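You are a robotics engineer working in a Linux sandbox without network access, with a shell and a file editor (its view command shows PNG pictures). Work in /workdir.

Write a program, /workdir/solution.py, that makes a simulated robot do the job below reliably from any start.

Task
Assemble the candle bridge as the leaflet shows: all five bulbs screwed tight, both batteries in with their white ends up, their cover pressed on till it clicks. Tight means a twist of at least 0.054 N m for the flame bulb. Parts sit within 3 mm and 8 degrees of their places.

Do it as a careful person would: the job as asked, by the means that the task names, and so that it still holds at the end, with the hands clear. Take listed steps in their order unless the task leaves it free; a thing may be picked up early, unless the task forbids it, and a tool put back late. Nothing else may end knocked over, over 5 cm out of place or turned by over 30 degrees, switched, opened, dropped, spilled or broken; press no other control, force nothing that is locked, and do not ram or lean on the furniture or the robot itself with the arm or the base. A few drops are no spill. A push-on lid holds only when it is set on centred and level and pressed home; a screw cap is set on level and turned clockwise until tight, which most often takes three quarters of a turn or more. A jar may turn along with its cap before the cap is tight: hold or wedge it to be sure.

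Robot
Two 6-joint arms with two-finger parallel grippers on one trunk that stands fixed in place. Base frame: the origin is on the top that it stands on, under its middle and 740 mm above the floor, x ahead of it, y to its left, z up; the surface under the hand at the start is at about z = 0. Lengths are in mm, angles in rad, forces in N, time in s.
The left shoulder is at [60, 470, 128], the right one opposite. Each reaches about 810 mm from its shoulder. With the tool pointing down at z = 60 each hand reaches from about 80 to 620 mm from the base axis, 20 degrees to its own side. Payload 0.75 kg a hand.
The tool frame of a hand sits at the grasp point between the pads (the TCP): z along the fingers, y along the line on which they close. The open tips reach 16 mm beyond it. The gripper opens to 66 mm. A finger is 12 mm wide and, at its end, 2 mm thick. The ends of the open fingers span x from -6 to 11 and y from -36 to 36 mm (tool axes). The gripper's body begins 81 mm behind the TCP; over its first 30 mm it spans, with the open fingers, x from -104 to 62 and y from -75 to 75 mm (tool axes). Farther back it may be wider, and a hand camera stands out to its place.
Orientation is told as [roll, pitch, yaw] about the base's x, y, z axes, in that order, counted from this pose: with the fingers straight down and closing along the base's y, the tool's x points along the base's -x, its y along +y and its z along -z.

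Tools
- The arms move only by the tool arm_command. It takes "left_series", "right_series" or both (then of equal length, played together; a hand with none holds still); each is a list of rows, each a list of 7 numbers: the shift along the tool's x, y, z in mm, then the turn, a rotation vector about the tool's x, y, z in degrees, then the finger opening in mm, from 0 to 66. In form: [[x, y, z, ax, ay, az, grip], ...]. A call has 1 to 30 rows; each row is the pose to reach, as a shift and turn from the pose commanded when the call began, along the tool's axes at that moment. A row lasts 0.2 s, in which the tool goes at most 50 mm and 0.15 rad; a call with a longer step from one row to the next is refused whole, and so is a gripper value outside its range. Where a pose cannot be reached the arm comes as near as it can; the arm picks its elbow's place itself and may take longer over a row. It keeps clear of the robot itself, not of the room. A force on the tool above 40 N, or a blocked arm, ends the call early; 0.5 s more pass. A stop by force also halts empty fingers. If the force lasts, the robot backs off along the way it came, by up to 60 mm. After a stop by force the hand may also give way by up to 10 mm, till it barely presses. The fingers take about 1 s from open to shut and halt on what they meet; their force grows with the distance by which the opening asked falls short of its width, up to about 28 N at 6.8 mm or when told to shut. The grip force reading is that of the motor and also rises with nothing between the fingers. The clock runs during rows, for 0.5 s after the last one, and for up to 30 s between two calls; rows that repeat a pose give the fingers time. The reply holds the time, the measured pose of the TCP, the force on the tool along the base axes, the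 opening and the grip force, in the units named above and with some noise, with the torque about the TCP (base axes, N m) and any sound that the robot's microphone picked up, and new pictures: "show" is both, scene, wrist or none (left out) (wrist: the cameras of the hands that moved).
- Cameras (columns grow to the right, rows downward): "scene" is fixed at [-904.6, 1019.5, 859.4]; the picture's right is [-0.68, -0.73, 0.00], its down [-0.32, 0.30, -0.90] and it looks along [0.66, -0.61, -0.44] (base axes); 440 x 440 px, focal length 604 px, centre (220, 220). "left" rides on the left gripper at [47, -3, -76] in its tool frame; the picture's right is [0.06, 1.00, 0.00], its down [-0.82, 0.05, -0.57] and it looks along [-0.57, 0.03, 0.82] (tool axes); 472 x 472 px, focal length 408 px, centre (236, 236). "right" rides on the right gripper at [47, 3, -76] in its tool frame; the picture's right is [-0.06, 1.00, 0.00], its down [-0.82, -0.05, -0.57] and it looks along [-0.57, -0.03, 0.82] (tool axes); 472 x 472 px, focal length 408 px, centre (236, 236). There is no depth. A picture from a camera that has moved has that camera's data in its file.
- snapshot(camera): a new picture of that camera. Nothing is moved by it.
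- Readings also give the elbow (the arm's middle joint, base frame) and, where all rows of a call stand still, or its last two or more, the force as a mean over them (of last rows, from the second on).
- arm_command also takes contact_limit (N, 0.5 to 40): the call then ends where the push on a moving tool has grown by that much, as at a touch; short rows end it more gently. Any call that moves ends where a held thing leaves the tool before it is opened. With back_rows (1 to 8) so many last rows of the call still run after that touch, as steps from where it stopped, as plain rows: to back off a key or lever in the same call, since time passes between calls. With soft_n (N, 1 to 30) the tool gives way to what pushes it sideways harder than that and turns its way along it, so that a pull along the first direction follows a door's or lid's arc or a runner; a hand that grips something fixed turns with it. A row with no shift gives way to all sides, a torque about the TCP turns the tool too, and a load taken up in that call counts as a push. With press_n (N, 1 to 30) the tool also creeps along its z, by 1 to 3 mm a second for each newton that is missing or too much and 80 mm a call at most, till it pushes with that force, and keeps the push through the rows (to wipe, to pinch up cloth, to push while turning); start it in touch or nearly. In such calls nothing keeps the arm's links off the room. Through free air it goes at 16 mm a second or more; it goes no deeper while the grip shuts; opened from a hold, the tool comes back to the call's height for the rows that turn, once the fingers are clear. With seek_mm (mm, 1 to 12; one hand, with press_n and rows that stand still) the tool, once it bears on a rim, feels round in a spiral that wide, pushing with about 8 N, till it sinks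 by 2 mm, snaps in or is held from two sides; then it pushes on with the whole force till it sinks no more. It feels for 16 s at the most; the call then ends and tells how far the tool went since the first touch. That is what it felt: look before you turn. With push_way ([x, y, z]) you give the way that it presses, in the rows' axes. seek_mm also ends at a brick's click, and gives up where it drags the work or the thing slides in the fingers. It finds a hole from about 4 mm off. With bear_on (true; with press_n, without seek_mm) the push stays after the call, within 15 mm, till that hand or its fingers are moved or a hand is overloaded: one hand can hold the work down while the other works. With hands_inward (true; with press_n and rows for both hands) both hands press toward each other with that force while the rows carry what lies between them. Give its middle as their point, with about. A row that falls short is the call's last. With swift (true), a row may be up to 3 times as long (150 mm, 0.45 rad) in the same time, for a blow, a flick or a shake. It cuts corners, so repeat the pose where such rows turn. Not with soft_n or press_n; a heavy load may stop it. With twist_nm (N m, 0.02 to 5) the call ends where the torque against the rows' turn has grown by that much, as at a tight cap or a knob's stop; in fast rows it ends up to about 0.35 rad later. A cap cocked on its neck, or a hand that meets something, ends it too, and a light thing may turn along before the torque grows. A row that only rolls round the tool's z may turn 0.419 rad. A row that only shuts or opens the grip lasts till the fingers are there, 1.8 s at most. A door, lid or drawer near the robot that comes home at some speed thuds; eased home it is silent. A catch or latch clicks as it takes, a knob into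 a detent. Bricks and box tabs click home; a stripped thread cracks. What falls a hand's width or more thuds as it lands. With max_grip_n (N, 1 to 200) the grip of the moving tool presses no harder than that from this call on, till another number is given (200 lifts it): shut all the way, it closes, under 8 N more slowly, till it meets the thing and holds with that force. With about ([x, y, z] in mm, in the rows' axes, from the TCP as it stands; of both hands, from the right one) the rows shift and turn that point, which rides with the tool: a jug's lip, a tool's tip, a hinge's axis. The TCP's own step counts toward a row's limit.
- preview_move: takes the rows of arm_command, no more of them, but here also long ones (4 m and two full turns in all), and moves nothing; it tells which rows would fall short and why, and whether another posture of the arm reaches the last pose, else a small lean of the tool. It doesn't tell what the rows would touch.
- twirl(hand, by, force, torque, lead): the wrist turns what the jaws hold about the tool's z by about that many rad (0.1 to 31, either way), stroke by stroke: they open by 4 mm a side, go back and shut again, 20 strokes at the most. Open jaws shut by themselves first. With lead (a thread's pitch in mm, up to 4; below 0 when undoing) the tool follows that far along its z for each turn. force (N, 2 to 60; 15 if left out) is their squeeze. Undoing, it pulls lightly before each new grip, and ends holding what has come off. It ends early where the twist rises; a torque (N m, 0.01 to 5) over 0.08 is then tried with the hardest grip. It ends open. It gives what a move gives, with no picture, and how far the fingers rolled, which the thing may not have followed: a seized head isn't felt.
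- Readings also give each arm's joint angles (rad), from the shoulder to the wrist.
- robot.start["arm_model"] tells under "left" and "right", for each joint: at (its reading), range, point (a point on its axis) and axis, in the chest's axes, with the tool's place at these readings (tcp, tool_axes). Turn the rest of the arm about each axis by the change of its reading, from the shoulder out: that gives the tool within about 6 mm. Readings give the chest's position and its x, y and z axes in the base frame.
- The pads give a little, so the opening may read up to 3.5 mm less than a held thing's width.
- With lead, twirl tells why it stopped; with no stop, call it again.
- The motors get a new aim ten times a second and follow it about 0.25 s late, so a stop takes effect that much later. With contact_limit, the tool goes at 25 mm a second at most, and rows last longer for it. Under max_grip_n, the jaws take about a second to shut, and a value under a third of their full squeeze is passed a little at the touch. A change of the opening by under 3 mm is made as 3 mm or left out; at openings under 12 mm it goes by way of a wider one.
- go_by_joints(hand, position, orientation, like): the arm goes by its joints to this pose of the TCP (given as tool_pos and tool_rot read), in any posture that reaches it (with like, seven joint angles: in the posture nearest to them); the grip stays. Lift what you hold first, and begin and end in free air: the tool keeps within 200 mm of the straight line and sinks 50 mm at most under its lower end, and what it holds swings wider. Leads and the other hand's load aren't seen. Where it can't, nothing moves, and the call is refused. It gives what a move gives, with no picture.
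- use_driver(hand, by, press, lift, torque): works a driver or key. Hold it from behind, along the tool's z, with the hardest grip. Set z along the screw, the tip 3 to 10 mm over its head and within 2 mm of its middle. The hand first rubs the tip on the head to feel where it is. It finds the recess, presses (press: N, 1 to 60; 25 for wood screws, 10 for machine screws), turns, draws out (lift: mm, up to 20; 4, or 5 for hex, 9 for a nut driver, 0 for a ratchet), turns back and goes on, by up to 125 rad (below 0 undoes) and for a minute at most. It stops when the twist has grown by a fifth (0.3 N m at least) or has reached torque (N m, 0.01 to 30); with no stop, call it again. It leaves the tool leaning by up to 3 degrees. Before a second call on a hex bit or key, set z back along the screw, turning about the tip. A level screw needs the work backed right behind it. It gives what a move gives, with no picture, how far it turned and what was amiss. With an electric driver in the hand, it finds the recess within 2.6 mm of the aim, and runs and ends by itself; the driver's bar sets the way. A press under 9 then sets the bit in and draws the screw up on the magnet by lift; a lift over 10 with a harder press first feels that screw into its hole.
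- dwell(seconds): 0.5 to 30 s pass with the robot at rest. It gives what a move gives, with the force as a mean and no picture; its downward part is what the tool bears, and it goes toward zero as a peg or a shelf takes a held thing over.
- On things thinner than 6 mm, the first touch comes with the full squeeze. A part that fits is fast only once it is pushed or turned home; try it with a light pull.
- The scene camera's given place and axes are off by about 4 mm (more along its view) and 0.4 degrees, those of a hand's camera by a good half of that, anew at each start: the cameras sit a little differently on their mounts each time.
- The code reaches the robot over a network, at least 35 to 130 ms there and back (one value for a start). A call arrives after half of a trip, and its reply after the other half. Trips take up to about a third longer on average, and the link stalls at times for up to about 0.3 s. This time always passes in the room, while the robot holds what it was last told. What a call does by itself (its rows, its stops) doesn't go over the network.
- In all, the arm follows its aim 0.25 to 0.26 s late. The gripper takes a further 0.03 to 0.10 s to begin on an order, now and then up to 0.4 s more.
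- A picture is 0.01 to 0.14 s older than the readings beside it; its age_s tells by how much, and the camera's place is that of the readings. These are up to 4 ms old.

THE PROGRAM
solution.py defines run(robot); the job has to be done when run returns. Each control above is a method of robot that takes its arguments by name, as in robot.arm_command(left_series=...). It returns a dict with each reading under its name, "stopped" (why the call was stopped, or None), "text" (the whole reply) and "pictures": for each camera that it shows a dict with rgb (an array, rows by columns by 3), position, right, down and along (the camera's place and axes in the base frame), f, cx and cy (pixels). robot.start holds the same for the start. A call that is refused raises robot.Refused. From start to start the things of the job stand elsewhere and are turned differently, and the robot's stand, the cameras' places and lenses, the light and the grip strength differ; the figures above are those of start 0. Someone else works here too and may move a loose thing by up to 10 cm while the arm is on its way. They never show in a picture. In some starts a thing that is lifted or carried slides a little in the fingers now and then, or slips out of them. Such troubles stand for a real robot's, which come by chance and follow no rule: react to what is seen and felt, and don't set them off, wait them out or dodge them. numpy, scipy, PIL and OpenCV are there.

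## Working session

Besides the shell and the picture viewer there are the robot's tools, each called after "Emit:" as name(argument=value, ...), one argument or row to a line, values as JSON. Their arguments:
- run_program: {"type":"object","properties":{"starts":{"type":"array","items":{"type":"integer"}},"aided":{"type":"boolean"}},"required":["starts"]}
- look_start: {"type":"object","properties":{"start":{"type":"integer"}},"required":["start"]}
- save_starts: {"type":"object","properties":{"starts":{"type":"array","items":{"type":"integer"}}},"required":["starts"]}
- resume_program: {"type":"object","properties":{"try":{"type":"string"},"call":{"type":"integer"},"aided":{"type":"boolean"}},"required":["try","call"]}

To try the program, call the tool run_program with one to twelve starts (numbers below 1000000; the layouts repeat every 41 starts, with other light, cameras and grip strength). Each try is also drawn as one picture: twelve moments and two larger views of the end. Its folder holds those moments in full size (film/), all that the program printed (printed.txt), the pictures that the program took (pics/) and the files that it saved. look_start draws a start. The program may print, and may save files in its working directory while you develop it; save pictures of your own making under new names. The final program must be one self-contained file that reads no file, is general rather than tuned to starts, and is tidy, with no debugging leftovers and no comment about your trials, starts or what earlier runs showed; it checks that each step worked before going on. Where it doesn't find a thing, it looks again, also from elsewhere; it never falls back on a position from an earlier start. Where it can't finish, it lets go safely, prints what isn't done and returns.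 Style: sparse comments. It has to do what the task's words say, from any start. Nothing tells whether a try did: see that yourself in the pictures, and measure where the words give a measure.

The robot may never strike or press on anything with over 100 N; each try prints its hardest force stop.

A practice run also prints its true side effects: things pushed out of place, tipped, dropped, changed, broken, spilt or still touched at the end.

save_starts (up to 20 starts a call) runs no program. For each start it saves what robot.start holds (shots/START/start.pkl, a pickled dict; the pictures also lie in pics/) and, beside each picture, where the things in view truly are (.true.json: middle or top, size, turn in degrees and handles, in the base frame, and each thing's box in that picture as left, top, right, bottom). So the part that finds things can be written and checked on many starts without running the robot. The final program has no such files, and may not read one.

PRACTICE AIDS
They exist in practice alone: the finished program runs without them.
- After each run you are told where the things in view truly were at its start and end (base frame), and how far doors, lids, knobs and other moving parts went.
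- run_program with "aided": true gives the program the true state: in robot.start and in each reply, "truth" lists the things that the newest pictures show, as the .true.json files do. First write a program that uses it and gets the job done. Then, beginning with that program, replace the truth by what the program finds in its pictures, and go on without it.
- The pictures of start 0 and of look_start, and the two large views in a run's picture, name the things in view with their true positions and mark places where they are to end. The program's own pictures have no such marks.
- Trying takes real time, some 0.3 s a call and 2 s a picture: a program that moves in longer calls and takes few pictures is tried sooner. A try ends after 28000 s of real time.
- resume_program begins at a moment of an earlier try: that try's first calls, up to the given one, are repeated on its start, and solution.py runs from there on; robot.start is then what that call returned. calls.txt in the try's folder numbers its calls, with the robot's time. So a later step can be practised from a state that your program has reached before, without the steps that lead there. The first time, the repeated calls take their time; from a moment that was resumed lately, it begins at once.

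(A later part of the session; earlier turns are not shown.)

```bash
cd /workdir; sed -n 840,1260p tidy.py
```

```text
        return self.pose[:3, 3]


class World:
    """What is known of the table."""

    def __init__(self):
        self.bridge = self.leaflet = self.table = None
        self.boards, self.things, self.seated = [], [], {}
        self.leads, self.failures, self.bridge_lost = [], [], False
        unknown = [(box((400, 420), (-300, 300), (0, 60)), 'white'), (box((520, 540), (-300, 300), (60, 265)), 'white')]
        self.own = surface(TRUNK + KEEP_OUT, 12.)
        self.fixed = surface([(np.vstack([P for P, _ in unknown]), 'white')], 15.)

    def furnish(self, boards, leaflet):
        self.boards, self.leaflet = boards, leaflet
        corners = np.array([(-1, -1, 1), (1, -1, 1), (1, 1, 1), (-1, 1, 1)]) * [BOARD_X, BOARD_Y, 3]
        rim = np.linspace(corners, np.roll(corners, 1, 0), 100).reshape(-1, 3)
        self.fixed = np.vstack([apply(leaflet, surface(LEAFLET, 9.))] + [apply(T, np.vstack([surface(body, 3.), rim])) for T, body in boards])

    def body(self, eye):
        return bridge_body(eye, self.seated)

    def proud(self, slot):
        return self.seated[slot][2, 3] - slot.pose[2, 3]

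    def lose(self, thing):
        if thing in self.things:
            self.things.remove(thing)
            self.leads.append((thing.part, thing.at))

    def missing(self, part):
        return max(sum(slot.part is part for slot in SLOTS) - sum(kind is part for kind, _ in self.placed()), 0)

    def inset(self, P):
        """How far these places lie inside the table's edges."""
        return np.minimum(P[..., :2] - self.table[0], self.table[1] - P[..., :2]).min(-1)

    def floor(self, P, margin=0.):
        level = np.zeros(np.shape(P)[:-1])
        for T, _ in self.boards:
            level[(abs(apply(inv(T), P)[..., :2]) < [BOARD_X + margin, BOARD_Y + margin]).all(-1)] = BOARD_TOP
        return level

    def support(self, at):
        """The height of the table, board or bridge at this place."""
        local = apply(inv(self.bridge), at)[:2]
        tops = [P[:, 2].max() for P, _ in PLATE[:1] + STEPS if (abs(local - P[:, :2].mean(0)) < np.ptp(P[:, :2], axis=0) / 2).all()]
        return max(tops, default=self.floor(np.array([at]))[0])

    def placed(self, without=None):
        """Kind and pose of all parts, loose or seated."""
        return ([(thing.part, thing.pose) for thing in self.things if thing is not without]
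                + [(slot.part, self.bridge @ T) for slot, T in self.seated.items() if slot is not without])

    def surroundings(self, without=None, bridge=True):
        clouds = [self.fixed] + [apply(thing.pose, part_points(thing.part)) for thing in self.things if thing is not without]
        if bridge and self.bridge is not None:
            clouds += [apply(self.bridge @ T, part_points(slot.part)) for slot, T in self.seated.items() if slot is not without]
            clouds.append(apply(self.bridge, bridge_points()))
        return np.vstack(clouds)

    def obstacles(self, without=None, bridge=True):
        return np.vstack([self.own, self.surroundings(without, bridge)])


class Gauge:
    """Measures how near the hand, with what it holds, comes to the obstacles and to the floor."""

    def __init__(self, world, cloud, opening, load=()):
        solids = list(load) + ([] if opening is None else pair(FINGER, opening) + pair(KNUCKLE, opening) + PALM)
        self.world, self.cloud = world, self.prepared(cloud)
        self.corners = np.vstack(solids)
        self.centres = np.array([(P.min(0) + P.max(0)) / 2 for P in solids])
        self.radii = np.array([norm(P - centre).max() + 40 for P, centre in zip(solids, self.centres)])
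        faces = [np.vstack([ConvexHull(P).equations, np.c_[np.eye(3), -P.max(0)], np.c_[-np.eye(3), P.min(0)]]) for P in solids]
        self.faces = [np.unique(E.round(4), axis=0) for E in faces]

    @staticmethod
    def prepared(cloud):
        return np.ascontiguousarray(np.c_[cloud, np.ones(len(cloud)), (cloud ** 2).sum(1)].T, np.float32)

    def gap(self, T, cloud=None):
        cloud = self.cloud if cloud is None else self.prepared(cloud)
        centres, back = apply(T, self.centres), inv(T)
        spheres = np.c_[-2 * centres, (centres ** 2).sum(1) - self.radii ** 2, np.ones(len(centres))]
        gap = 40.
        for faces, near in zip(self.faces, np.float32(spheres) @ cloud < 0):
            near = np.flatnonzero(near)
            if len(near):
                gap = min(gap, (np.float32(faces @ back) @ cloud[:4].take(near, 1)).max(0).min())
        return gap

    def height(self, T):
        P = apply(T, self.corners)
        return (P[:, 2] - self.world.floor(P, 4)).min()

    def room(self, T):
        return min(self.gap(T), self.height(T))


def plan_hop(arm, start, goal, gauges):
    """The freest way up, across and down between two joint points, and how much room it lacks.

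    Near its ends a way may be as tight as they are, for each gauge by itself.
    """
    ends = [arm.tool_at(start), arm.tool_at(goal)]
    rooms = np.array([[gauge.room(T) for T in ends] for gauge in gauges])

    def lifted(q, level, pull):
        T = arm.tool_at(q)
        inward = unit((arm.chain.shoulder - T[:3, 3]) * [1, 1, 0])
        return arm.joints_for(shifted(T, UP * max(level - T[2, 3], 0) + pull * inward), q)

    def lacking(points):
        lacks = np.zeros(len(gauges))
            for s in np.linspace(0, 1, int(abs(b - a).max() / .04) + 2)[1:]:
                T = arm.tool_at(a + (b - a) * s)
                needs = (rooms - 1 + [.25 * norm(T[:3, 3] - end[:3, 3]) for end in ends]).min(1).clip(max=22)
                lacks = np.maximum(lacks, needs - [gauge.room(T) for gauge in gauges])
                if norm(lacks) > best[0]:
                    return np.inf
        return norm(lacks)

    best = (np.inf, [])
    low = min(T[2, 3] for T in ends)
    for rise, pull in sorted(itertools.product((0, 40, 80, 120, 170, 220), (0, 50, 120, -70)), key=lambda w: w[0] + 1.5 * abs(w[1])):
        tops = [lifted(q, low + rise, pull) for q in (start, goal)]
        if all(q is not None for q in tops):
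            steps = [lifted(q, min(low + rise, T[2, 3] + 30), 0) for q, T in zip((start, goal), ends)]
            points = [q for q in (start, steps[0], tops[0], tops[1], steps[1], goal) if q is not None]
            lack = lacking(points)
            if lack < best[0]:
                best = (lack, points)
            if lack == 0:
                break
    return best


def plan_route(arm, goal, gauges):
    """Joint points from where the arm is to the goal, if need be by way of a place high in the open."""
    start = np.clip(arm.q, LIMITS[:, 0] + .01, LIMITS[:, 1] - .01)
    lack, points = plan_hop(arm, start, goal, gauges)
    for (x, y), roll in itertools.product(((270, 90), (250, 200), (290, 370)), (goal[5], start[5])):
        if lack > 3:
            hub = np.r_[arm.joints_for(pose((x, -arm.chain.sign * y, 240), hand_turn(-arm.chain.sign)))[:5], roll]
            hops = plan_hop(arm, start, hub, gauges), plan_hop(arm, hub, goal, gauges)
            if max(hops[0][0], hops[1][0], *(22 - gauge.room(arm.tool_at(hub)) for gauge in gauges)) < lack:
                lack, points = max(hops[0][0], hops[1][0]), hops[0][1] + hops[1][1]
    if lack > 12:
        raise Trouble('no free way for the arm')
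    return [a + (b - a) * s for a, b in zip(points, points[1:]) for s in np.arange(1, 7) / 6]


def plan_view(arm, gauge, target, distance, yaw=0., tilt=0., roll=0., margin=20.):
    """Joints for the free view of the target that is nearest to the one wished for; yaw counts from the arm's own way."""
    radial = heading(np.asarray(target) - arm.chain.shoulder)
    changes = itertools.product((0, .3, -.3, .6, -.6, 1, -1, 1.5, -1.5, 2.2, -2.2), (0, -.15, .15, -.3, .3, -.5, .5, -.8), (0, 25, -25, 55, -55, 95, -95, 150))
    for turn, lean, back in sorted(changes, key=lambda c: abs(c[0]) + 2.5 * abs(c[1]) + abs(c[2]) / 70):
        R = hand_turn(radial + yaw + turn, tilt + lean, roll)
        T = pose(target - R @ (arm.mount[:3, 2] * (distance + back) + arm.mount[:3, 3]), R)
        q = arm.joints_for(T)
        if q is not None and q[2] > .62 and distance + back > 125 and -.6 < tilt + lean < .9 and gauge.room(T) >= margin:
            return q
    raise Trouble('no free view')


# ----------------------------------------------------------- finding parts

CLEARLY = .72


def may_hide(P, eye, point):
    """Whether a solid may stand between the eye and a point."""
    near = np.clip(point, P.min(0), P.max(0))
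    return (eye - near) @ (point - near) <= 0


def cover_of(picture, world, without=None, point=None, margin=2, open_to=None):
    """The pixels that known things take up, but for those of one colour; given a point, only things that may hide it count."""
    camera = picture.camera
    bodies = [(pose(), TRUNK), (world.leaflet, LEAFLET), (world.bridge, bridge_body(apply(inv(world.bridge), camera[:3, 3])))]
    solids = []
    for T, body in bodies + [(T, part.solids) for part, T in world.placed(without)]:
        if point is not None:
            ends = apply(inv(T), [camera[:3, 3], point])
            body = [(P, colour) for P, colour in body if may_hide(P, *ends)]
        solids += moved(inv(camera) @ T, body)
    taken = np.array([False] + [colour != open_to for _, colour in solids])[picture.paint(solids)[0]]
    return picture.hidden | grown(taken, margin)


def filling(picture, body, T, hidden):
    """How well the colours inside a body's outline agree with it, and over how many pixels."""
    solids = seen_from(picture.camera, body, T)
    labels = picture.paint(solids)[0] * ~hidden
    likes = np.concatenate([[]] + [picture.like(name)[labels == k] for k, (_, name) in enumerate(solids, 1) if name in picture.odds])
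    return likes.sum(), len(likes)


def rest(world, part, at, R):
    """The pose in which a part that is turned by R rests at this place."""
    return pose((at[0], at[1], world.support(at) - (part.points @ R[2]).min()), R)


def level(world, part, T):
    """The nearest pose in which the part stands or lies flat."""
    axis = T[:3, 2]
    flat = UP * np.sign(axis[2]) if abs(axis[2]) > .7 else unit(axis * [1, 1, 0])
    return rest(world, part, T[:3, 3], swing(axis, flat) @ T[:3, :3])


def postures(part, way):
    """The turns in which a part may lie about if it looks long in this direction."""
    turns = [rz(way)]
    if part is COVER:
        turns += [rz(way) @ rot(a * EX) for a in (PI / 2, -PI / 2, PI)]
    else:
        turns += [rz(way) @ ry(a) for a in ((PI / 2,) if part.reversible else (PI / 2, -PI / 2))]
    return turns + [ry(PI)] * (part is BATTERY)


def patches(picture, world, part, hidden):
    """Pixel lists of the unexplained patches that have this part's colour and about its size."""
    area = cv2.morphologyEx(np.uint8((picture.odds[part.mark] > 200) & ~hidden), cv2.MORPH_OPEN, np.ones((4, 4)))
    count, blobs = cv2.connectedComponents(cv2.morphologyEx(area, cv2.MORPH_CLOSE, np.ones((3, 3))))
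    for k in range(1, count):
        uv = np.argwhere(blobs == k)[:, ::-1]
        at = picture.ground(uv.mean(0), 20)
        depth = apply(inv(picture.camera), at)[2]
        size = len(uv) * (depth / picture.f) ** 2 / (4 * part.reach * max(part.half, part.radius))
        if .15 < size < 2.6 and world.inset(at) > (0 if part.mark == 'white' else -35) and depth < 520:
            yield uv


def guesses_at(picture, world, part, uv):
    P = picture.ground(uv[::3], part.radius)
    way = heading(np.linalg.eigh(np.cov(P[:, :2].T))[1][:, 1])
    for R in postures(part, way):
        middle = np.vstack([Q for Q, name in part.solids if name == part.mark]).mean(0) @ R.T
        lift = middle[2] - (part.points @ R[2]).min()
        places = {z: picture.ground(uv.mean(0), z + lift) - middle for z in (*STEP_TOP[2:], PLATE_TOP, BOARD_TOP, 0)}
        yield rest(world, part, places[min(places, key=lambda z: abs(world.support(places[z]) - z))], R)


def is_reversed(T, views):
    """Whether the cover lies the other way round: its open end is much darker inside than at the rim."""
    votes = 0
    for picture, camera, hidden in views:
        eye = apply(inv(T), camera[:3, 3])
        rings = np.array([ring(r, np.sign(eye[2]) * COVER.half) for r in (13.6, 9.5)])
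        uv, seen = picture.sees(apply(T, rings + (COVER.reach - COVER.radius) * np.sign(rings) * EX))
        rim, inside = pick(picture.light, uv[:, (seen & ~pick(hidden, uv)).all(0)])
        if len(rim) > 15 and abs(eye[2]) - COVER.half > .45 * norm(eye):
            votes += np.sign(eye[2]) * np.clip(np.median(rim - inside) - .3, -.3, .3)
    return votes > .1


def locate(world, part, T, pictures, without=None):
    """Fit a resting part to the nearest pictures that show it. The score covers outline and colour, view by view."""
    views = []
    for picture in sorted(pictures, key=lambda p: norm(p.camera[:3, 3] - T[:3, 3])):
        uv, seen = picture.sees(T[:3, 3])
        if seen and len(views) < 5:
            hidden = cover_of(picture, world, without, T[:3, 3])
            if not pick(hidden, uv):
                views.append((picture, picture.camera, hidden))
    flat, reaches = level(world, part, T), (10, 7, 4, 2.5, 2.5)
    fit = Fit(part.body, flat, views, [6, 6, 1.2] + [.005 if abs(flat[2, 2]) > .99 else .04] * 2 + [.2], reaches)
    if part in (COLLAR, COVER):
        tilted = Fit(part.body, T, views, [6, 6, 4, .2, .2, .2], reaches)
        fit = tilted if tilted.score > fit.score + .04 else fit
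    singles = [fit] * len(views)
    if len(views) > 1 and fit.score > .15:
        singles = [Fit(part.body, fit.pose, [view], [3, 3, 1.5, .03, .03, .05], (6, 4, 2.5, 2.5)) for view in views]
    sums = np.sum([(single.score * single.count, single.count) + filling(picture, part.body, single.pose, hidden)
                   for single, (picture, _, hidden) in zip(singles, views)] + [(0, 1, 0, 1)], axis=0)
    fit.score = sums[0] / sums[1] * min(sums[2] / sums[3] / .8, 1)
    if part is COVER and is_reversed(fit.pose, views):
        fit.pose = fit.pose @ pose(R=rot(PI * EX))
    return fit


def discover(world, pictures, fresh=None, on_bridge=None):
    """Add the parts that these pictures show and that are not known yet. One kind may be sought on the bridge, too."""
    def finds(picture):
        hidden = cover_of(picture, world, margin=5)
        for part in {slot.part: 0 for slot in SLOTS if slot not in world.seated}:
            for uv in patches(picture, world, part, cover_of(picture, world, margin=5, open_to='red') if part is on_bridge else hidden):
                fit = max((locate(world, part, T, pictures) for T in guesses_at(picture, world, part, uv)), key=lambda f: f.score)
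                yield Thing(part, fit.pose, fit.score * (fit.count > 30))

    def admit(thing, least):
        size = min(thing.part.radius, thing.part.half)
        if thing.score > least and all(norm(T[:3, 3] - thing.at) > .8 * (size + min(part.radius, part.half)) for part, T in world.placed()):
            world.things.append(thing)

    fresh = fresh or pictures
    for picture in fresh:
        for thing in finds(picture):
            admit(thing, CLEARLY)
    for thing in sorted((thing for picture in fresh for thing in finds(picture)), key=lambda thing: -thing.score):
        admit(thing, .45 if world.missing(thing.part) else CLEARLY)


# --------------------------------------------------------- choosing grasps

# Where along its axis a part is held, and how far the fingertips reach past that point.
HOLDS = {BATTERY: ((18, 6), (17, 4), (15, 2.3)), COVER: ((4, 9), (2, 5)), COLLAR: ((0, 4.2), (0, 2.5)),
         SLEEVE: ((12, 11), (10, 5.5), (6, 3)), BULB: ((-2, 9), (-2, 4), (-1, 2.3))}
SQUEEZE = {BATTERY: 20, COVER: 28, COLLAR: 20, SLEEVE: 14, BULB: 20}
# At these leans the hand's camera looks along the part and cannot tell its tilt.
END_ON = {BATTERY: (25, 50), SLEEVE: (25, 50), BULB: (5, 50)}
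LEANS = np.array([0, 10, 20, 30, 38, 45, 52, 62, 75, 90, 105, 120, 135]) * DEG
SPINS = np.arange(24) * 15 * DEG
STANDOFF, BULB_OPENING, DETOUR = 55., 32., 100.


class Grasp:
    """A way to hold a part, but for the spin about the part's axis. A skewed one only serves to move a lying part."""

    def __init__(self, part, lean, hold, lengthwise=False, skew=0.):
        self.lean = lean
        height, depth = HOLDS[part][hold]
        self.width = 2 * (part.reach if lengthwise else part.radius * abs(np.cos(skew)) + part.half * abs(np.sin(skew)))
        self.narrowest = 11 if skew else self.width
        self.spins = SPINS if part.round else np.array([0, PI]) + lengthwise * PI / 2
        R = hand_turn(0, lean) @ rz(skew)
        self.pose = pose(UP * height * (abs(lean) < 1.3) - R @ [0 if part is BULB and not lean else PAD_X, 0, TIP - depth], R)
        self.cost = 3 * abs(lean) + .6 * hold + .5 * lengthwise + 6 * (skew != 0) + 4 * (part is BULB and lean != 0)
        if part in END_ON and END_ON[part][0] < lean / DEG < END_ON[part][1]:
            self.cost += 2.5

    def fits(self, width, slack):
        """Whether fingers that have closed to this width may hold the part."""
        return self.narrowest - slack < width + 1.2 < self.width + slack

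    def at(self, spin):
        return pose(R=rz(spin)) @ self.pose

    def opening(self, slack):
        return min(self.width + slack, 66)


@functools.cache
def grasps(part):
    found = [Grasp(part, lean, hold, lengthwise) for lean in np.r_[LEANS, -LEANS[1:]]
             for hold in range(len(HOLDS[part])) for lengthwise in {False, not part.round}]
    if part.half > 2 * part.radius:
        found += [Grasp(part, lean * DEG, 1, skew=skew * DEG) for lean in (90, 70, 110) for skew in (45, 90, 135, -45, -90, -135)]
    return sorted(found, key=lambda grasp: grasp.cost)


def backed(T, distance):
    return shifted(T, -distance * T[:3, 2])


def strain(arm, T):
    """How awkward a pose is for the arm."""
    q = arm.joints_for(T)
    if q is None:
        return np.inf
    margin = np.minimum(q - LIMITS[:, 0], LIMITS[:, 1] - q)
    if margin.min() < .05:
        return np.inf
    return 12 * (np.maximum([.2, .2, .75, .3, .3, .4] - margin, 0) ** 2).sum() + .15 * abs(q[5]) + .3 * abs(q[3])


class Site:
    """A place where a part is taken up or put down. Rates the hand's poses there."""

    def __init__(self, world, arm, T, without=None, rise=None):
        self.world, self.arm, self.pose, self.rise = world, arm, T, rise
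        cloud = world.obstacles(without)
        self.cloud = cloud[norm(cloud - T[:3, 3]) < 340]
        self.gauges, self.rated = {}, {}

    def gauge(self, opening):
        if opening not in self.gauges:
            self.gauges[opening] = Gauge(self.world, self.cloud, opening)
        return self.gauges[opening]

    def risk(self, T, opening):
        """The cost of a pose that is near the arm's foot, or like one that has failed."""
        berth = 25
        if norm((T[:3, 3] - self.arm.chain.shoulder)[:2]) < 240:
            berth = min(self.arm.berth(backed(T, distance), width) for distance, width in ((0, opening), (26, opening), (STANDOFF, 66)))
        likeness = [1 - norm(((T - P) * [1.2, 1.2, 1.2, .015]).ravel()) for P in self.world.failures]
        return (np.inf if berth < -14 else max(25 - berth, 0) ** 2 / 40) + 3 * sum(max(like, 0) for like in likeness)

    def rate(self, T, opening, limit, least=1.2):
        if T[2, 2] > -.53 or abs(T[2, 1]) > .55:
            return np.inf
        if self.rise is None:
            way = [backed(T, 20), backed(T, STANDOFF), raised(T, 25)]
        else:
            way = [raised(T, self.rise / 2), raised(T, self.rise)]
        gauge, cost, gap, extra = self.gauge(opening), 0, 40, self.risk(T, opening)
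        for P in [T] + way:
            cost = max(cost, extra + strain(self.arm, P))
            if cost + 9 / gap >= limit or (P is T and gauge.height(T) < 2 * least - 1.2):
                return np.inf
            gap = min(gap, gauge.gap(P))
            if gap <= least:
                return np.inf
        return cost + 9 / gap

    def best(self, grasp):
        """Cost, spin and finger opening of the best use of this grasp here."""
        if grasp not in self.rated:
            best = (np.inf, None, None)
            for slack, extra in ((14, 0), (7, 1.)) if self.rise is None else ((6, 0),):
                for spin in grasp.spins:
                    cost = extra + self.rate(self.pose @ grasp.at(spin), grasp.opening(slack), best[0] - extra)
                    if cost < best[0]:
                        best = (cost, spin, grasp.opening(slack))
            self.rated[grasp] = best
        return self.rated[grasp]
```

```bash
cd /workdir; sed -n 1260,1680p tidy.py
```

```text
class Seat(Site):
    """A slot of the bridge; there the hand's camera should also have the bridge in view."""

    def __init__(self, world, arm, slot):
        super().__init__(world, arm, world.bridge @ slot.pose, None, slot.entry + 10)
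        self.marks = apply(world.bridge, bridge_points()[::40])

    def rate(self, T, opening, limit, least=1.2):
        X = apply(inv(raised(T, self.rise) @ self.arm.mount), self.marks)
        blindness = 5 * max(1 - (abs(X[:, :2]).max(1) < .55 * X[:, 2]).mean() / .1, 0)
        return blindness + super().rate(T, opening, limit - blindness, least)


def framings(part, T):
    """The equivalent poses of a part from which its grasps are reckoned."""
    R = T[:3, :3]
    if part.round and abs(R[2, 2]) < .95:
        x = unit(UP - R[2, 2] * R[:, 2])
        R = np.c_[x, np.cross(R[:, 2], x), R[:, 2]]
    turns = [R, R @ ry(PI)] if part.reversible else [R]
    return [pose(T[:3, 3], R) for R in turns if R[2, 2] > -.5 or not part.reversible]


class Plan:
    """One arm's way to take a part from where it is to a target site."""

    def __init__(self, cost=np.inf, thing=None, start=None, grasp=None, spin=None, opening=None, target=None):
        self.cost, self.thing, self.start, self.grasp = cost, thing, start, grasp
        self.spin, self.opening, self.target = spin, opening, target


def sources(world, thing, arms, T):
    return [Site(world, arm, framed, thing) for arm in arms for framed in framings(thing.part, T)]


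def plan_transfer(thing, origins, targets, limit=np.inf):
    """The cheapest plan from one of these sites to one of those, or None."""
    best = Plan(limit)
    for source, target in itertools.product(origins, targets):
        for grasp in grasps(thing.part) if source.arm is target.arm else ():
            if grasp.cost < best.cost and grasp.cost + source.best(grasp)[0] < best.cost:
                rating, spin, opening = source.best(grasp)
                cost = grasp.cost + rating + target.best(grasp)[0]
                if cost < best.cost:
                    best = Plan(cost, thing, source.pose, grasp, spin, opening, target)
    return best if best.target else None


def free_spots(world, thing, arm):
    """Level places with room round them, the handiest for this arm first."""
    cloud = world.obstacles(thing)
    spots = np.array(list(itertools.product(np.arange(90., 520, 15), np.arange(-500., 501, 15), [0])))
    spots = spots[world.floor(spots, 32) == world.floor(spots, -32)]
    room = np.minimum(cKDTree(cloud[cloud[:, 2] < 120, :2]).query(spots[:, :2])[0], world.inset(spots))
    reach = norm(spots[:, :2] - arm.chain.shoulder[:2])
    cost = abs(reach - 370) / 40 + 300 / np.maximum(room, 1) + 9 * (room < 42)
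    chosen = []
    for k in np.argsort(cost):
        if room[k] > 34 and len(chosen) < 5 and all(norm(spots[k] - spot) > 90 for spot in chosen):
            chosen.append(spots[k])
    return chosen


def resting_sites(world, thing, arm, aslant=False):
    """Sites at which this arm could put the part down, spot by spot. Set down aslant, it is left to tip over."""
    part = thing.part
    for spot in free_spots(world, thing, arm):
        radial = heading(spot - arm.chain.shoulder)
        turns = [R for way in np.arange(4) * PI / 4 for R in postures(part, radial + way)
                 if R[2, 2] > -.5 and (R[2, 2] < .5 or (part is not BULB and not (part.round and way)))]
        turns = [rz(radial + way) @ ry(50 * DEG) for way in SPINS[::3]] if aslant else [R for R in turns if part is not COLLAR or R[2, 2] > .5]
        yield [Site(world, arm, rest(world, part, spot, R), thing, 25) for R in turns]


def ease(part, sites):
    """The cost of the plainest grasp that is possible at one of these sites."""
    return next((grasp.cost for grasp in grasps(part) if any(site.best(grasp)[0] < np.inf for site in sites)), np.inf)


def plan_staging(world, thing, arms, targets, limit=np.inf):
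    """A plan to put the part down so that it can be taken straight to a target, or at least be taken more easily."""
    best = None
    for arm in arms:
        origins = sources(world, thing, [arm], thing.pose)
        if ease(thing.part, origins) < np.inf:
            for sites in resting_sites(world, thing, arm):
                for site in sites:
                    first = plan_transfer(thing, origins, [site], 2 * limit)
                    if first:
                        onward = sources(world, thing, arms, site.pose)
                        cost = first.cost / 2 + 8 * sum(np.allclose(site.pose, T, atol=.3) for T in thing.rests)
                        second = plan_transfer(thing, onward, targets, limit - cost)
                        cost += second.cost if second else DETOUR + (8 * ease(thing.part, onward) if limit > DETOUR else 0)
                        if cost < limit:
                            best, limit = first, cost
                if best and limit < DETOUR:
                    return best
    return best


def plan_strokes(world, arm, slot):
    """The tool's pose upright over a bulb at the start of a stroke, the stroke's length, and the arm's strain."""
    at = apply(world.bridge, slot.pose[:3, 3]) + UP * 6.5
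    q = arm.joints_for(pose(at, hand_turn(heading(at - arm.chain.shoulder))))
    if q is None:
        return None, 0, np.inf
    gauge = Gauge(world, world.obstacles(slot), BULB_OPENING)
    poses = [arm.tool_at(np.r_[q[:5], arm.chain.sign * roll]) for roll in np.arange(-2.7, 2.71, .15)]
    runs = [list(run) for free, run in itertools.groupby(poses, lambda T: gauge.gap(T) > 1.5) if free]
    run = max(runs, key=len, default=[])
    if len(run) < 8:
        return None, 0, np.inf
    return run[0], .15 * (len(run) - 1), strain(arm, arm.tool_at(q))


# ------------------------------------------------------- moving the bridge

OVER_POSTS = 85.
BRIDGE_LOAD = [PLATE[0][0], np.vstack([P for P, _ in STEPS]), np.vstack([P for P, _ in HOLDER]),
               np.vstack([P for k in range(5) for P, _ in post(k, STEP_TOP[k])])]


def awkwardness(bridge):
    """How hard it is for the hands to reach all places of a bridge that stands like this."""
    posts = apply(bridge, np.c_[POST_X, np.full(5, POST_Y), np.zeros(5)])
    far = [norm(posts[:, :2] - (60, side)).max() for side in (470, -470)]
    return max(far[0] - 560, 0) / 10 + max(far[1] - 530, 0) / 4 + max(160 - norm(posts).min(), 0) / 4


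def stands(bridge):
    """Poses to which the bridge may be moved, the best first."""
    def cost(T):
        return awkwardness(T) + .6 * abs(wrap(heading(T[:, 0]) - heading(bridge[:, 0]))) + norm(T[:3, 3] - bridge[:3, 3]) / 200

    choices = itertools.product((255, 245, 268, 232, 282), (-40, -25, -55, -10, -70, 5, -85), (15, 5, 25, -5, 35), (0, PI))
    return sorted((pose((x, y, 0), rz(turn * DEG + flip)) @ pose((0, -POST_Y, 0)) for x, y, turn, flip in choices), key=cost)


def bridge_grips():
    for lean, step in ((0, 2), (.12, 2), (-.12, 2), (.24, 2), (-.24, 2)):
        for yaw in (0, PI):
            R = hand_turn(yaw, lean)
            yield pose((POST_X[step], POST_Y, STEP_TOP[step] - 5) - R @ [PAD_X, 0, 0], R)


def plan_haul(world, arms):
    """Arm, grip and way of the bridge to a good stand, as low over the table as the things round it allow."""
    cloud, start = world.obstacles(bridge=False), world.bridge
    hull = Gauge(world, cloud[norm(cloud - (280, 0, 0)) < 420], None, BRIDGE_LOAD)
    hand = Gauge(world, cloud, 66)
    around = Gauge(world, world.obstacles(), 66)
    holds = [(strain(arm, raised(start @ G, OVER_POSTS)) + 12 * norm(G[:2, 2]), arm, G) for G in bridge_grips() for arm in arms
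             if min(around.gap(raised(start @ G, z)) for z in (0, 40, 80)) > 1.2]
    holds = [(arm, G) for cost, arm, G in sorted(holds, key=lambda hold: hold[0]) if cost < np.inf]
    loose = [(thing.part, thing.pose) for thing in world.things]
    tight = min(hull.gap(raised(start, 5)), 7) - 1

    def way(goal, height, via):
        turn = wrap(heading(goal[:, 0]) - heading(start[:, 0]))
        middle = (start[:3, 3] + goal[:3, 3]) / 2 if via is None else np.r_[via, 0]
        keys = [np.r_[start[:2, 3], height, 0], np.r_[middle[:2], height, turn / 2 * (via is None)],
                np.r_[middle[:2], height, turn / (1 + (via is None))], np.r_[goal[:2, 3], height, turn]]
        keys = [np.r_[start[:3, 3], 0]] + keys
        points = [a + (b - a) * s for a, b in zip(keys, keys[1:])
                  for s in np.linspace(0, 1, int(max(norm((b - a)[:3]) / 12, abs(b - a)[3] / .07)) + 2)[1:] if abs(b - a).max() > 1e-6]
        return [pose(p[:3], rz(p[3]) @ start[:3, :3]) for p in points]

    goals = [T for T in stands(start) if hull.gap(T) > 8 and not world.floor(apply(T, BRIDGE_LOAD[0]), 6).any()
             and all(hull.gap(T, apply(P, part.points)) > 30 for part, P in loose)][:12]
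    for height in (6, 16, 32, 50, 72):
        for goal, via in itertools.product(goals, (None, (265, -30), (265, 30), (240, -20), (290, -20), (265, -70))):
            path = way(goal, height, via)
            if all(hull.gap(T) > tight and hull.height(T) > 2 for T in path if T[2, 3] >= height):
                for arm, G in holds:
                    joints = [arm.joints_for(T @ G) for T in path + [raised(goal, OVER_POSTS + 5)]]
                    if (all(q is not None for q in joints) and abs(np.diff(joints, axis=0)).max() < .6
                            and min(hand.gap(T @ G) for T in path) > 8):
                        return arm, G, path, goal
    raise Trouble('there is no way to move the bridge')


# ------------------------------------------------------------------ survey

SWEEP = (130, 170), (300, 170), (480, 200), (520, 400), (350, 340), (330, 480), (190, 370)


class Surveyor:
    """Moves the hands about in free air and finds out where things are."""

    def __init__(self, robot):
        self.robot, self.world = robot, World()
        self.arms = [Arm(robot, side) for side in ('left', 'right')]
        self.recent, self.done, self.trouble = [], [], None
        self.searches = self.hauls = 0
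        self.worker = self.arms[1]

    def gauge(self, arm, cloud):
        load = [] if arm.held is None else [apply(arm.hold, arm.held.part.points)]
        return Gauge(self.world, cloud, arm.width, load)

    def travel(self, arm, q, **options):
        if q is None:
            raise Trouble('out of reach')
        gauges = [self.gauge(arm, cloud) for cloud in (self.world.own, self.world.surroundings())]
        arm.follow(arm.paced(plan_route(arm, q, gauges)), **options)

    def park(self, arm):
        q = arm.joints_for(pose((270, -arm.chain.sign * 370, 230), hand_turn(0)))
        if abs(q - arm.q).max() > .1:
            self.travel(arm, q)

    def take_turn(self, arm):
        for other in self.arms:
            if other is not arm:
                self.park(other)

    def look(self, arm, target, distance, *way, **options):
        self.take_turn(arm)
        gauge = self.gauge(arm, self.world.obstacles())
        self.travel(arm, plan_view(arm, gauge, np.array(target, float), distance, *way, **options), rest=1, show='wrist')
        return arm.picture()

    def sight_bridge(self, picture):
        """The bridge's pose in the camera's frame, or None."""
        guesses = match_bridge(picture, self.world.body, None, np.arange(24) * 15 * DEG)[:5]
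        if self.world.bridge is not None:
            guesses = match_bridge(picture, self.world.body, self.world.bridge, (0, -.1, .1))[:1] + guesses
        for guess in guesses:
            fit = Fit(self.world.body, guess, [view_of(picture)], [40, 40, 20, .1, .1, .3], (20, 16, 12, 9, 6, 4, 2.5, 2.5), step=4)
            if fit.score > .68 and fit.count > 150:
                return inv(picture.camera) @ fit.pose
        return None

    def search_bridge(self, arm):
        for x, y in ((280, -15), (340, 70), (340, -100), (200, 70), (200, -100), (420, 0)):
            picture = self.look(arm, (x, y, 30), 380, 0, .1, margin=40)
            seen = self.sight_bridge(picture)
            if seen is not None:
                return picture, seen
        raise Trouble('the bridge was not found')

    def calibrate(self):
        """Look at the bridge from many sides with each hand. Gives the pictures."""
        for _ in range(3):
            sightings, fingers = [], {}
            for arm in self.arms:
                sightings.append(self.search_bridge(arm))
                fingers[arm] = fit_fingers([sightings[-1][0]])
                self.world.bridge = calibrate(sightings, fingers)[0]
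                for way in ((300, -1.6, .3, .15), (260, -.9, -.35, -.1), (320, -.3, .55, .1), (250, .3, .1, -.2),
                            (300, .9, -.35, .15), (280, 1.6, .4, -.1)):
                    picture = self.look(arm, apply(self.world.bridge, (0, 0, 50)), *way, margin=30)
                    seen = self.sight_bridge(picture)
                    if seen is not None:
                        sightings.append((picture, seen))
                        self.world.bridge = calibrate(sightings, fingers)[0]
                fingers[arm] = fit_fingers([picture for picture, _ in sightings if picture.arm is arm])
                arm.calibrated = True
            self.world.bridge, worst = calibrate(sightings, fingers)
            if worst < 8 and len(sightings) >= 11:
                return [picture for picture, _ in sightings]
        raise Trouble('the views of the bridge do not agree')

    def sweep(self, arm, yaw=0.):
        """Pictures of all of this arm's side of the table."""
        return [self.look(arm, (x, -arm.chain.sign * y, 10), 310, yaw, .15, margin=35) for x, y in SWEEP]

    def find_furniture(self, pictures):
        def refine(solids, T):
            return Fit(lambda eye: solids, T, [view_of(p) for p in pictures if norm(p.camera[:3, 3] - T[:3, 3]) < 500],
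                       [5, 5, .01, 1e-4, 1e-4, .03], (16, 12, 9, 6, 4, 3), step=6).pose

        boards = []
        for sign, extras in ((1, PEGS), (-1, RACKS)):
            T = find_on_ground(pictures, ('wood', 'rack'), (-BOARD_X, BOARD_X), (-BOARD_Y, BOARD_Y), lambda P: P[..., 1] * sign > 0)
            boards.append((refine([SLAB] + extras, T), extras))
        T = find_on_ground(pictures, ('white', 'red', 'dark'), (0, 90), (-210, 210), lambda P: (abs(P[..., 0] - 490) < 130) & (abs(P[..., 1]) < 200))
        self.world.furnish(boards, refine(LEAFLET, T))
        self.world.table = find_table(pictures)


# ---------------------------------------------------------------- handling

TRIES = 1.2 * np.array([(0, 0), (0, 0), (1, 0), (-1, 0), (0, 1), (0, -1), (1, 1), (-1, -1), (1, -1), (-1, 1)])
SWAY = np.array([[0, 0, 0, np.sin(a), 1.3 * np.sin(1.5 * a), 2.5 * np.sin(a / 2)] for a in np.arange(1, 15).clip(0, 12) * PI / 3]) * DEG
SLIDES = [(0, 0, 0), (-1.5, -1, 0), (1.5, 1, 0), (0, 4, 0), (-4, 0, 0), (4, 0, 0), (0, -4, 0), (0, 9, 0),
          (0, 0, .12), (0, 0, -.12), (-3, 0, .3), (3, 0, -.3)]
THREAD, PITCH, SEATED = 4.7, 1.87, 2.8


def tool_for(arm, goal, wish):
    """The tool's pose, near the wished turn, that brings the held part to its goal."""
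    R = wish @ arm.hold[:3, :3]
    R = swing(R[:, 2], goal[:3, 2]) @ R
    if not arm.held.part.round:
        R = goal[:3, :3] @ rz(PI * (R[:, 0] @ goal[:3, 0] < 0))
    return pose(goal[:3, 3], R) @ inv(arm.hold)


def is_tight(twists):
    """Whether the last readings show well over the twist asked for, beyond the wrist's own friction."""
    return sum(twists[-3:]) / 3 > .135 or sum(twists[-6:]) / 6 > .11


def load_mask(picture):
    arm = picture.arm
    return picture.mask([] if arm.held is None else moved(inv(arm.mount) @ arm.hold, arm.held.part.solids), 5)


class Handler(Surveyor):
    """Picks parts up, puts them down and fixes them."""

    def check(self, picture, sought=None):
        """Forget the things that this picture no longer shows, and add the new ones."""
        world = self.world
        for thing in list(world.things):
            if picture.sees(apply(thing.pose, thing.part.points[::7]))[1].mean() > .7:
                hidden = cover_of(picture, world, thing, thing.at)
                total, count = filling(picture, thing.part.body, thing.pose, hidden)
                if count > 300 and total < .3 * count:
                    world.lose(thing)
        discover(world, self.recent + [picture], [picture], sought)

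    def refit_bridge(self, picture):
        """Update the bridge's pose from a near view, if that shows enough of it."""
        world = self.world
        view = (picture, picture.camera, picture.hidden | load_mask(picture))
        flat = pose(world.bridge[:3, 3] * [1, 1, 0], rz(heading(world.bridge[:, 0])))
        starts = [shifted(flat, (x, y, 0)) for x, y in ((0, 0), (7, 0), (-7, 0), (0, 7), (0, -7))]
        fit = best_fit(world.body, flat, [view], [6, 6, .5, .002, .002, .05], starts, (16, 12, 8, 5, 3, 3), .5)
        if fit.count < 60:
            return
        if fit.score < .42:
            world.bridge_lost = True
            raise Trouble('the bridge is not where it was')
        world.bridge = fit.pose

    def refit(self, arm):
        """Update the poses of the part in the hand and of the bridge."""
        picture = arm.picture()
        self.refit_load(picture)
        self.refit_bridge(picture)

    @staticmethod
    def refit_load(picture):
        arm = picture.arm
        if arm.width < 8:
            raise Trouble('the part has slipped out')
        starts = [pose((x, 0, z), ry(turn)) @ arm.hold for x, z, turn in SLIDES]
        fit = best_fit(arm.held.part.body, arm.hold, [(picture, arm.mount, picture.hidden)], [3, .7, 2, .02, .1, .02], starts, enough=.95)
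        if fit.score < .3:
            raise Trouble('the part has shifted in the hand')
        arm.hold = fit.pose

    def pick(self, plan):
        arm, world, thing = plan.target.arm, self.world, plan.thing
        part, G = thing.part, plan.grasp.at(plan.spin)
        thing.pose = plan.start
        world.failures.append(plan.start @ G)
        self.take_turn(arm)
        arm.opening = 66.
        self.travel(arm, arm.joints_for(backed(thing.pose @ G, STANDOFF)), rest=1, show='wrist')
        picture = arm.picture()
        self.check(picture)
        fit = locate(world, part, thing.pose, [picture], thing)
        if thing not in world.things or fit.score < (.6 if part is COVER else .4):
            world.lose(thing)
            raise Trouble('the %s is not where it was' % part.name)
        thing.pose = fit.pose
        T = thing.pose @ G
        if Site(world, arm, thing.pose, thing).rate(T, plan.opening, np.inf, 0) == np.inf:
            raise Trouble('the %s has to be taken another way' % part.name)
        arm.opening = plan.opening
        for distance in (26, 13):
            arm.move(backed(T, distance), 2.5 + distance / 4)
        for distance in (6, 0, 0, 0):
            error = arm.nudge(backed(T, distance), (0, 0, TIP))
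            if (not distance and error[2] < 1.2) or arm.force[2] > 20:
                break
        if distance + error[2] > 3.5:
            raise Trouble('the fingers do not get down to the %s' % part.name)
        arm.grip(0, SQUEEZE[part])
        arm.hold = inv(arm.tool) @ thing.pose
        arm.hold[1, 3] = 0
        if not plan.grasp.fits(arm.width, 3):
            world.lose(thing)
            raise Trouble('the %s was missed' % part.name)
        arm.held, arm.grasp, arm.heard = thing, plan.grasp, ''
        world.things.remove(thing)
        arm.move(shifted(arm.tool, 25 * UP + np.clip(25 - arm.berth(arm.tool, arm.width), 0, 25) * arm.outward()), 5, 0, 0)
        world.failures.pop()

    def release(self, arm, rise=35):
        arm.relax()
        arm.grip(min(arm.width + 7.5, 66))
        arm.held = None
        if rise:
            arm.move(raised(arm.tool, rise), 6, show='wrist')

    def lay_down(self, site):
        arm, thing = site.arm, site.arm.held
        wish = (site.pose @ arm.grasp.at(site.best(arm.grasp)[1]))[:3, :3]
        self.travel(arm, arm.joints_for(raised(tool_for(arm, site.pose, wish), 25)), rest=1, show='wrist')
        with contextlib.suppress(Trouble):
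            self.refit_load(arm.picture())
        T = tool_for(arm, site.pose, wish)
        arm.move(raised(T, 9), 4)
        arm.nudge(raised(T, -2.5), arm.hold[:3, 3], learn=0)
        thing.pose, thing.score = site.pose, 1.
        thing.rests.append(site.pose)
        self.world.things.append(thing)
        self.release(arm)

    def insert(self, arm, slot):
        """Bring the held part into the mouth of its slot. Gives the tool's pose at which it sits."""
        world = self.world
        spin = Seat(world, arm, slot).best(arm.grasp)[1]
        if spin is None:
            raise Trouble('the hand cannot get at the place')
        wish = world.bridge @ slot.pose @ arm.grasp.at(spin)
```

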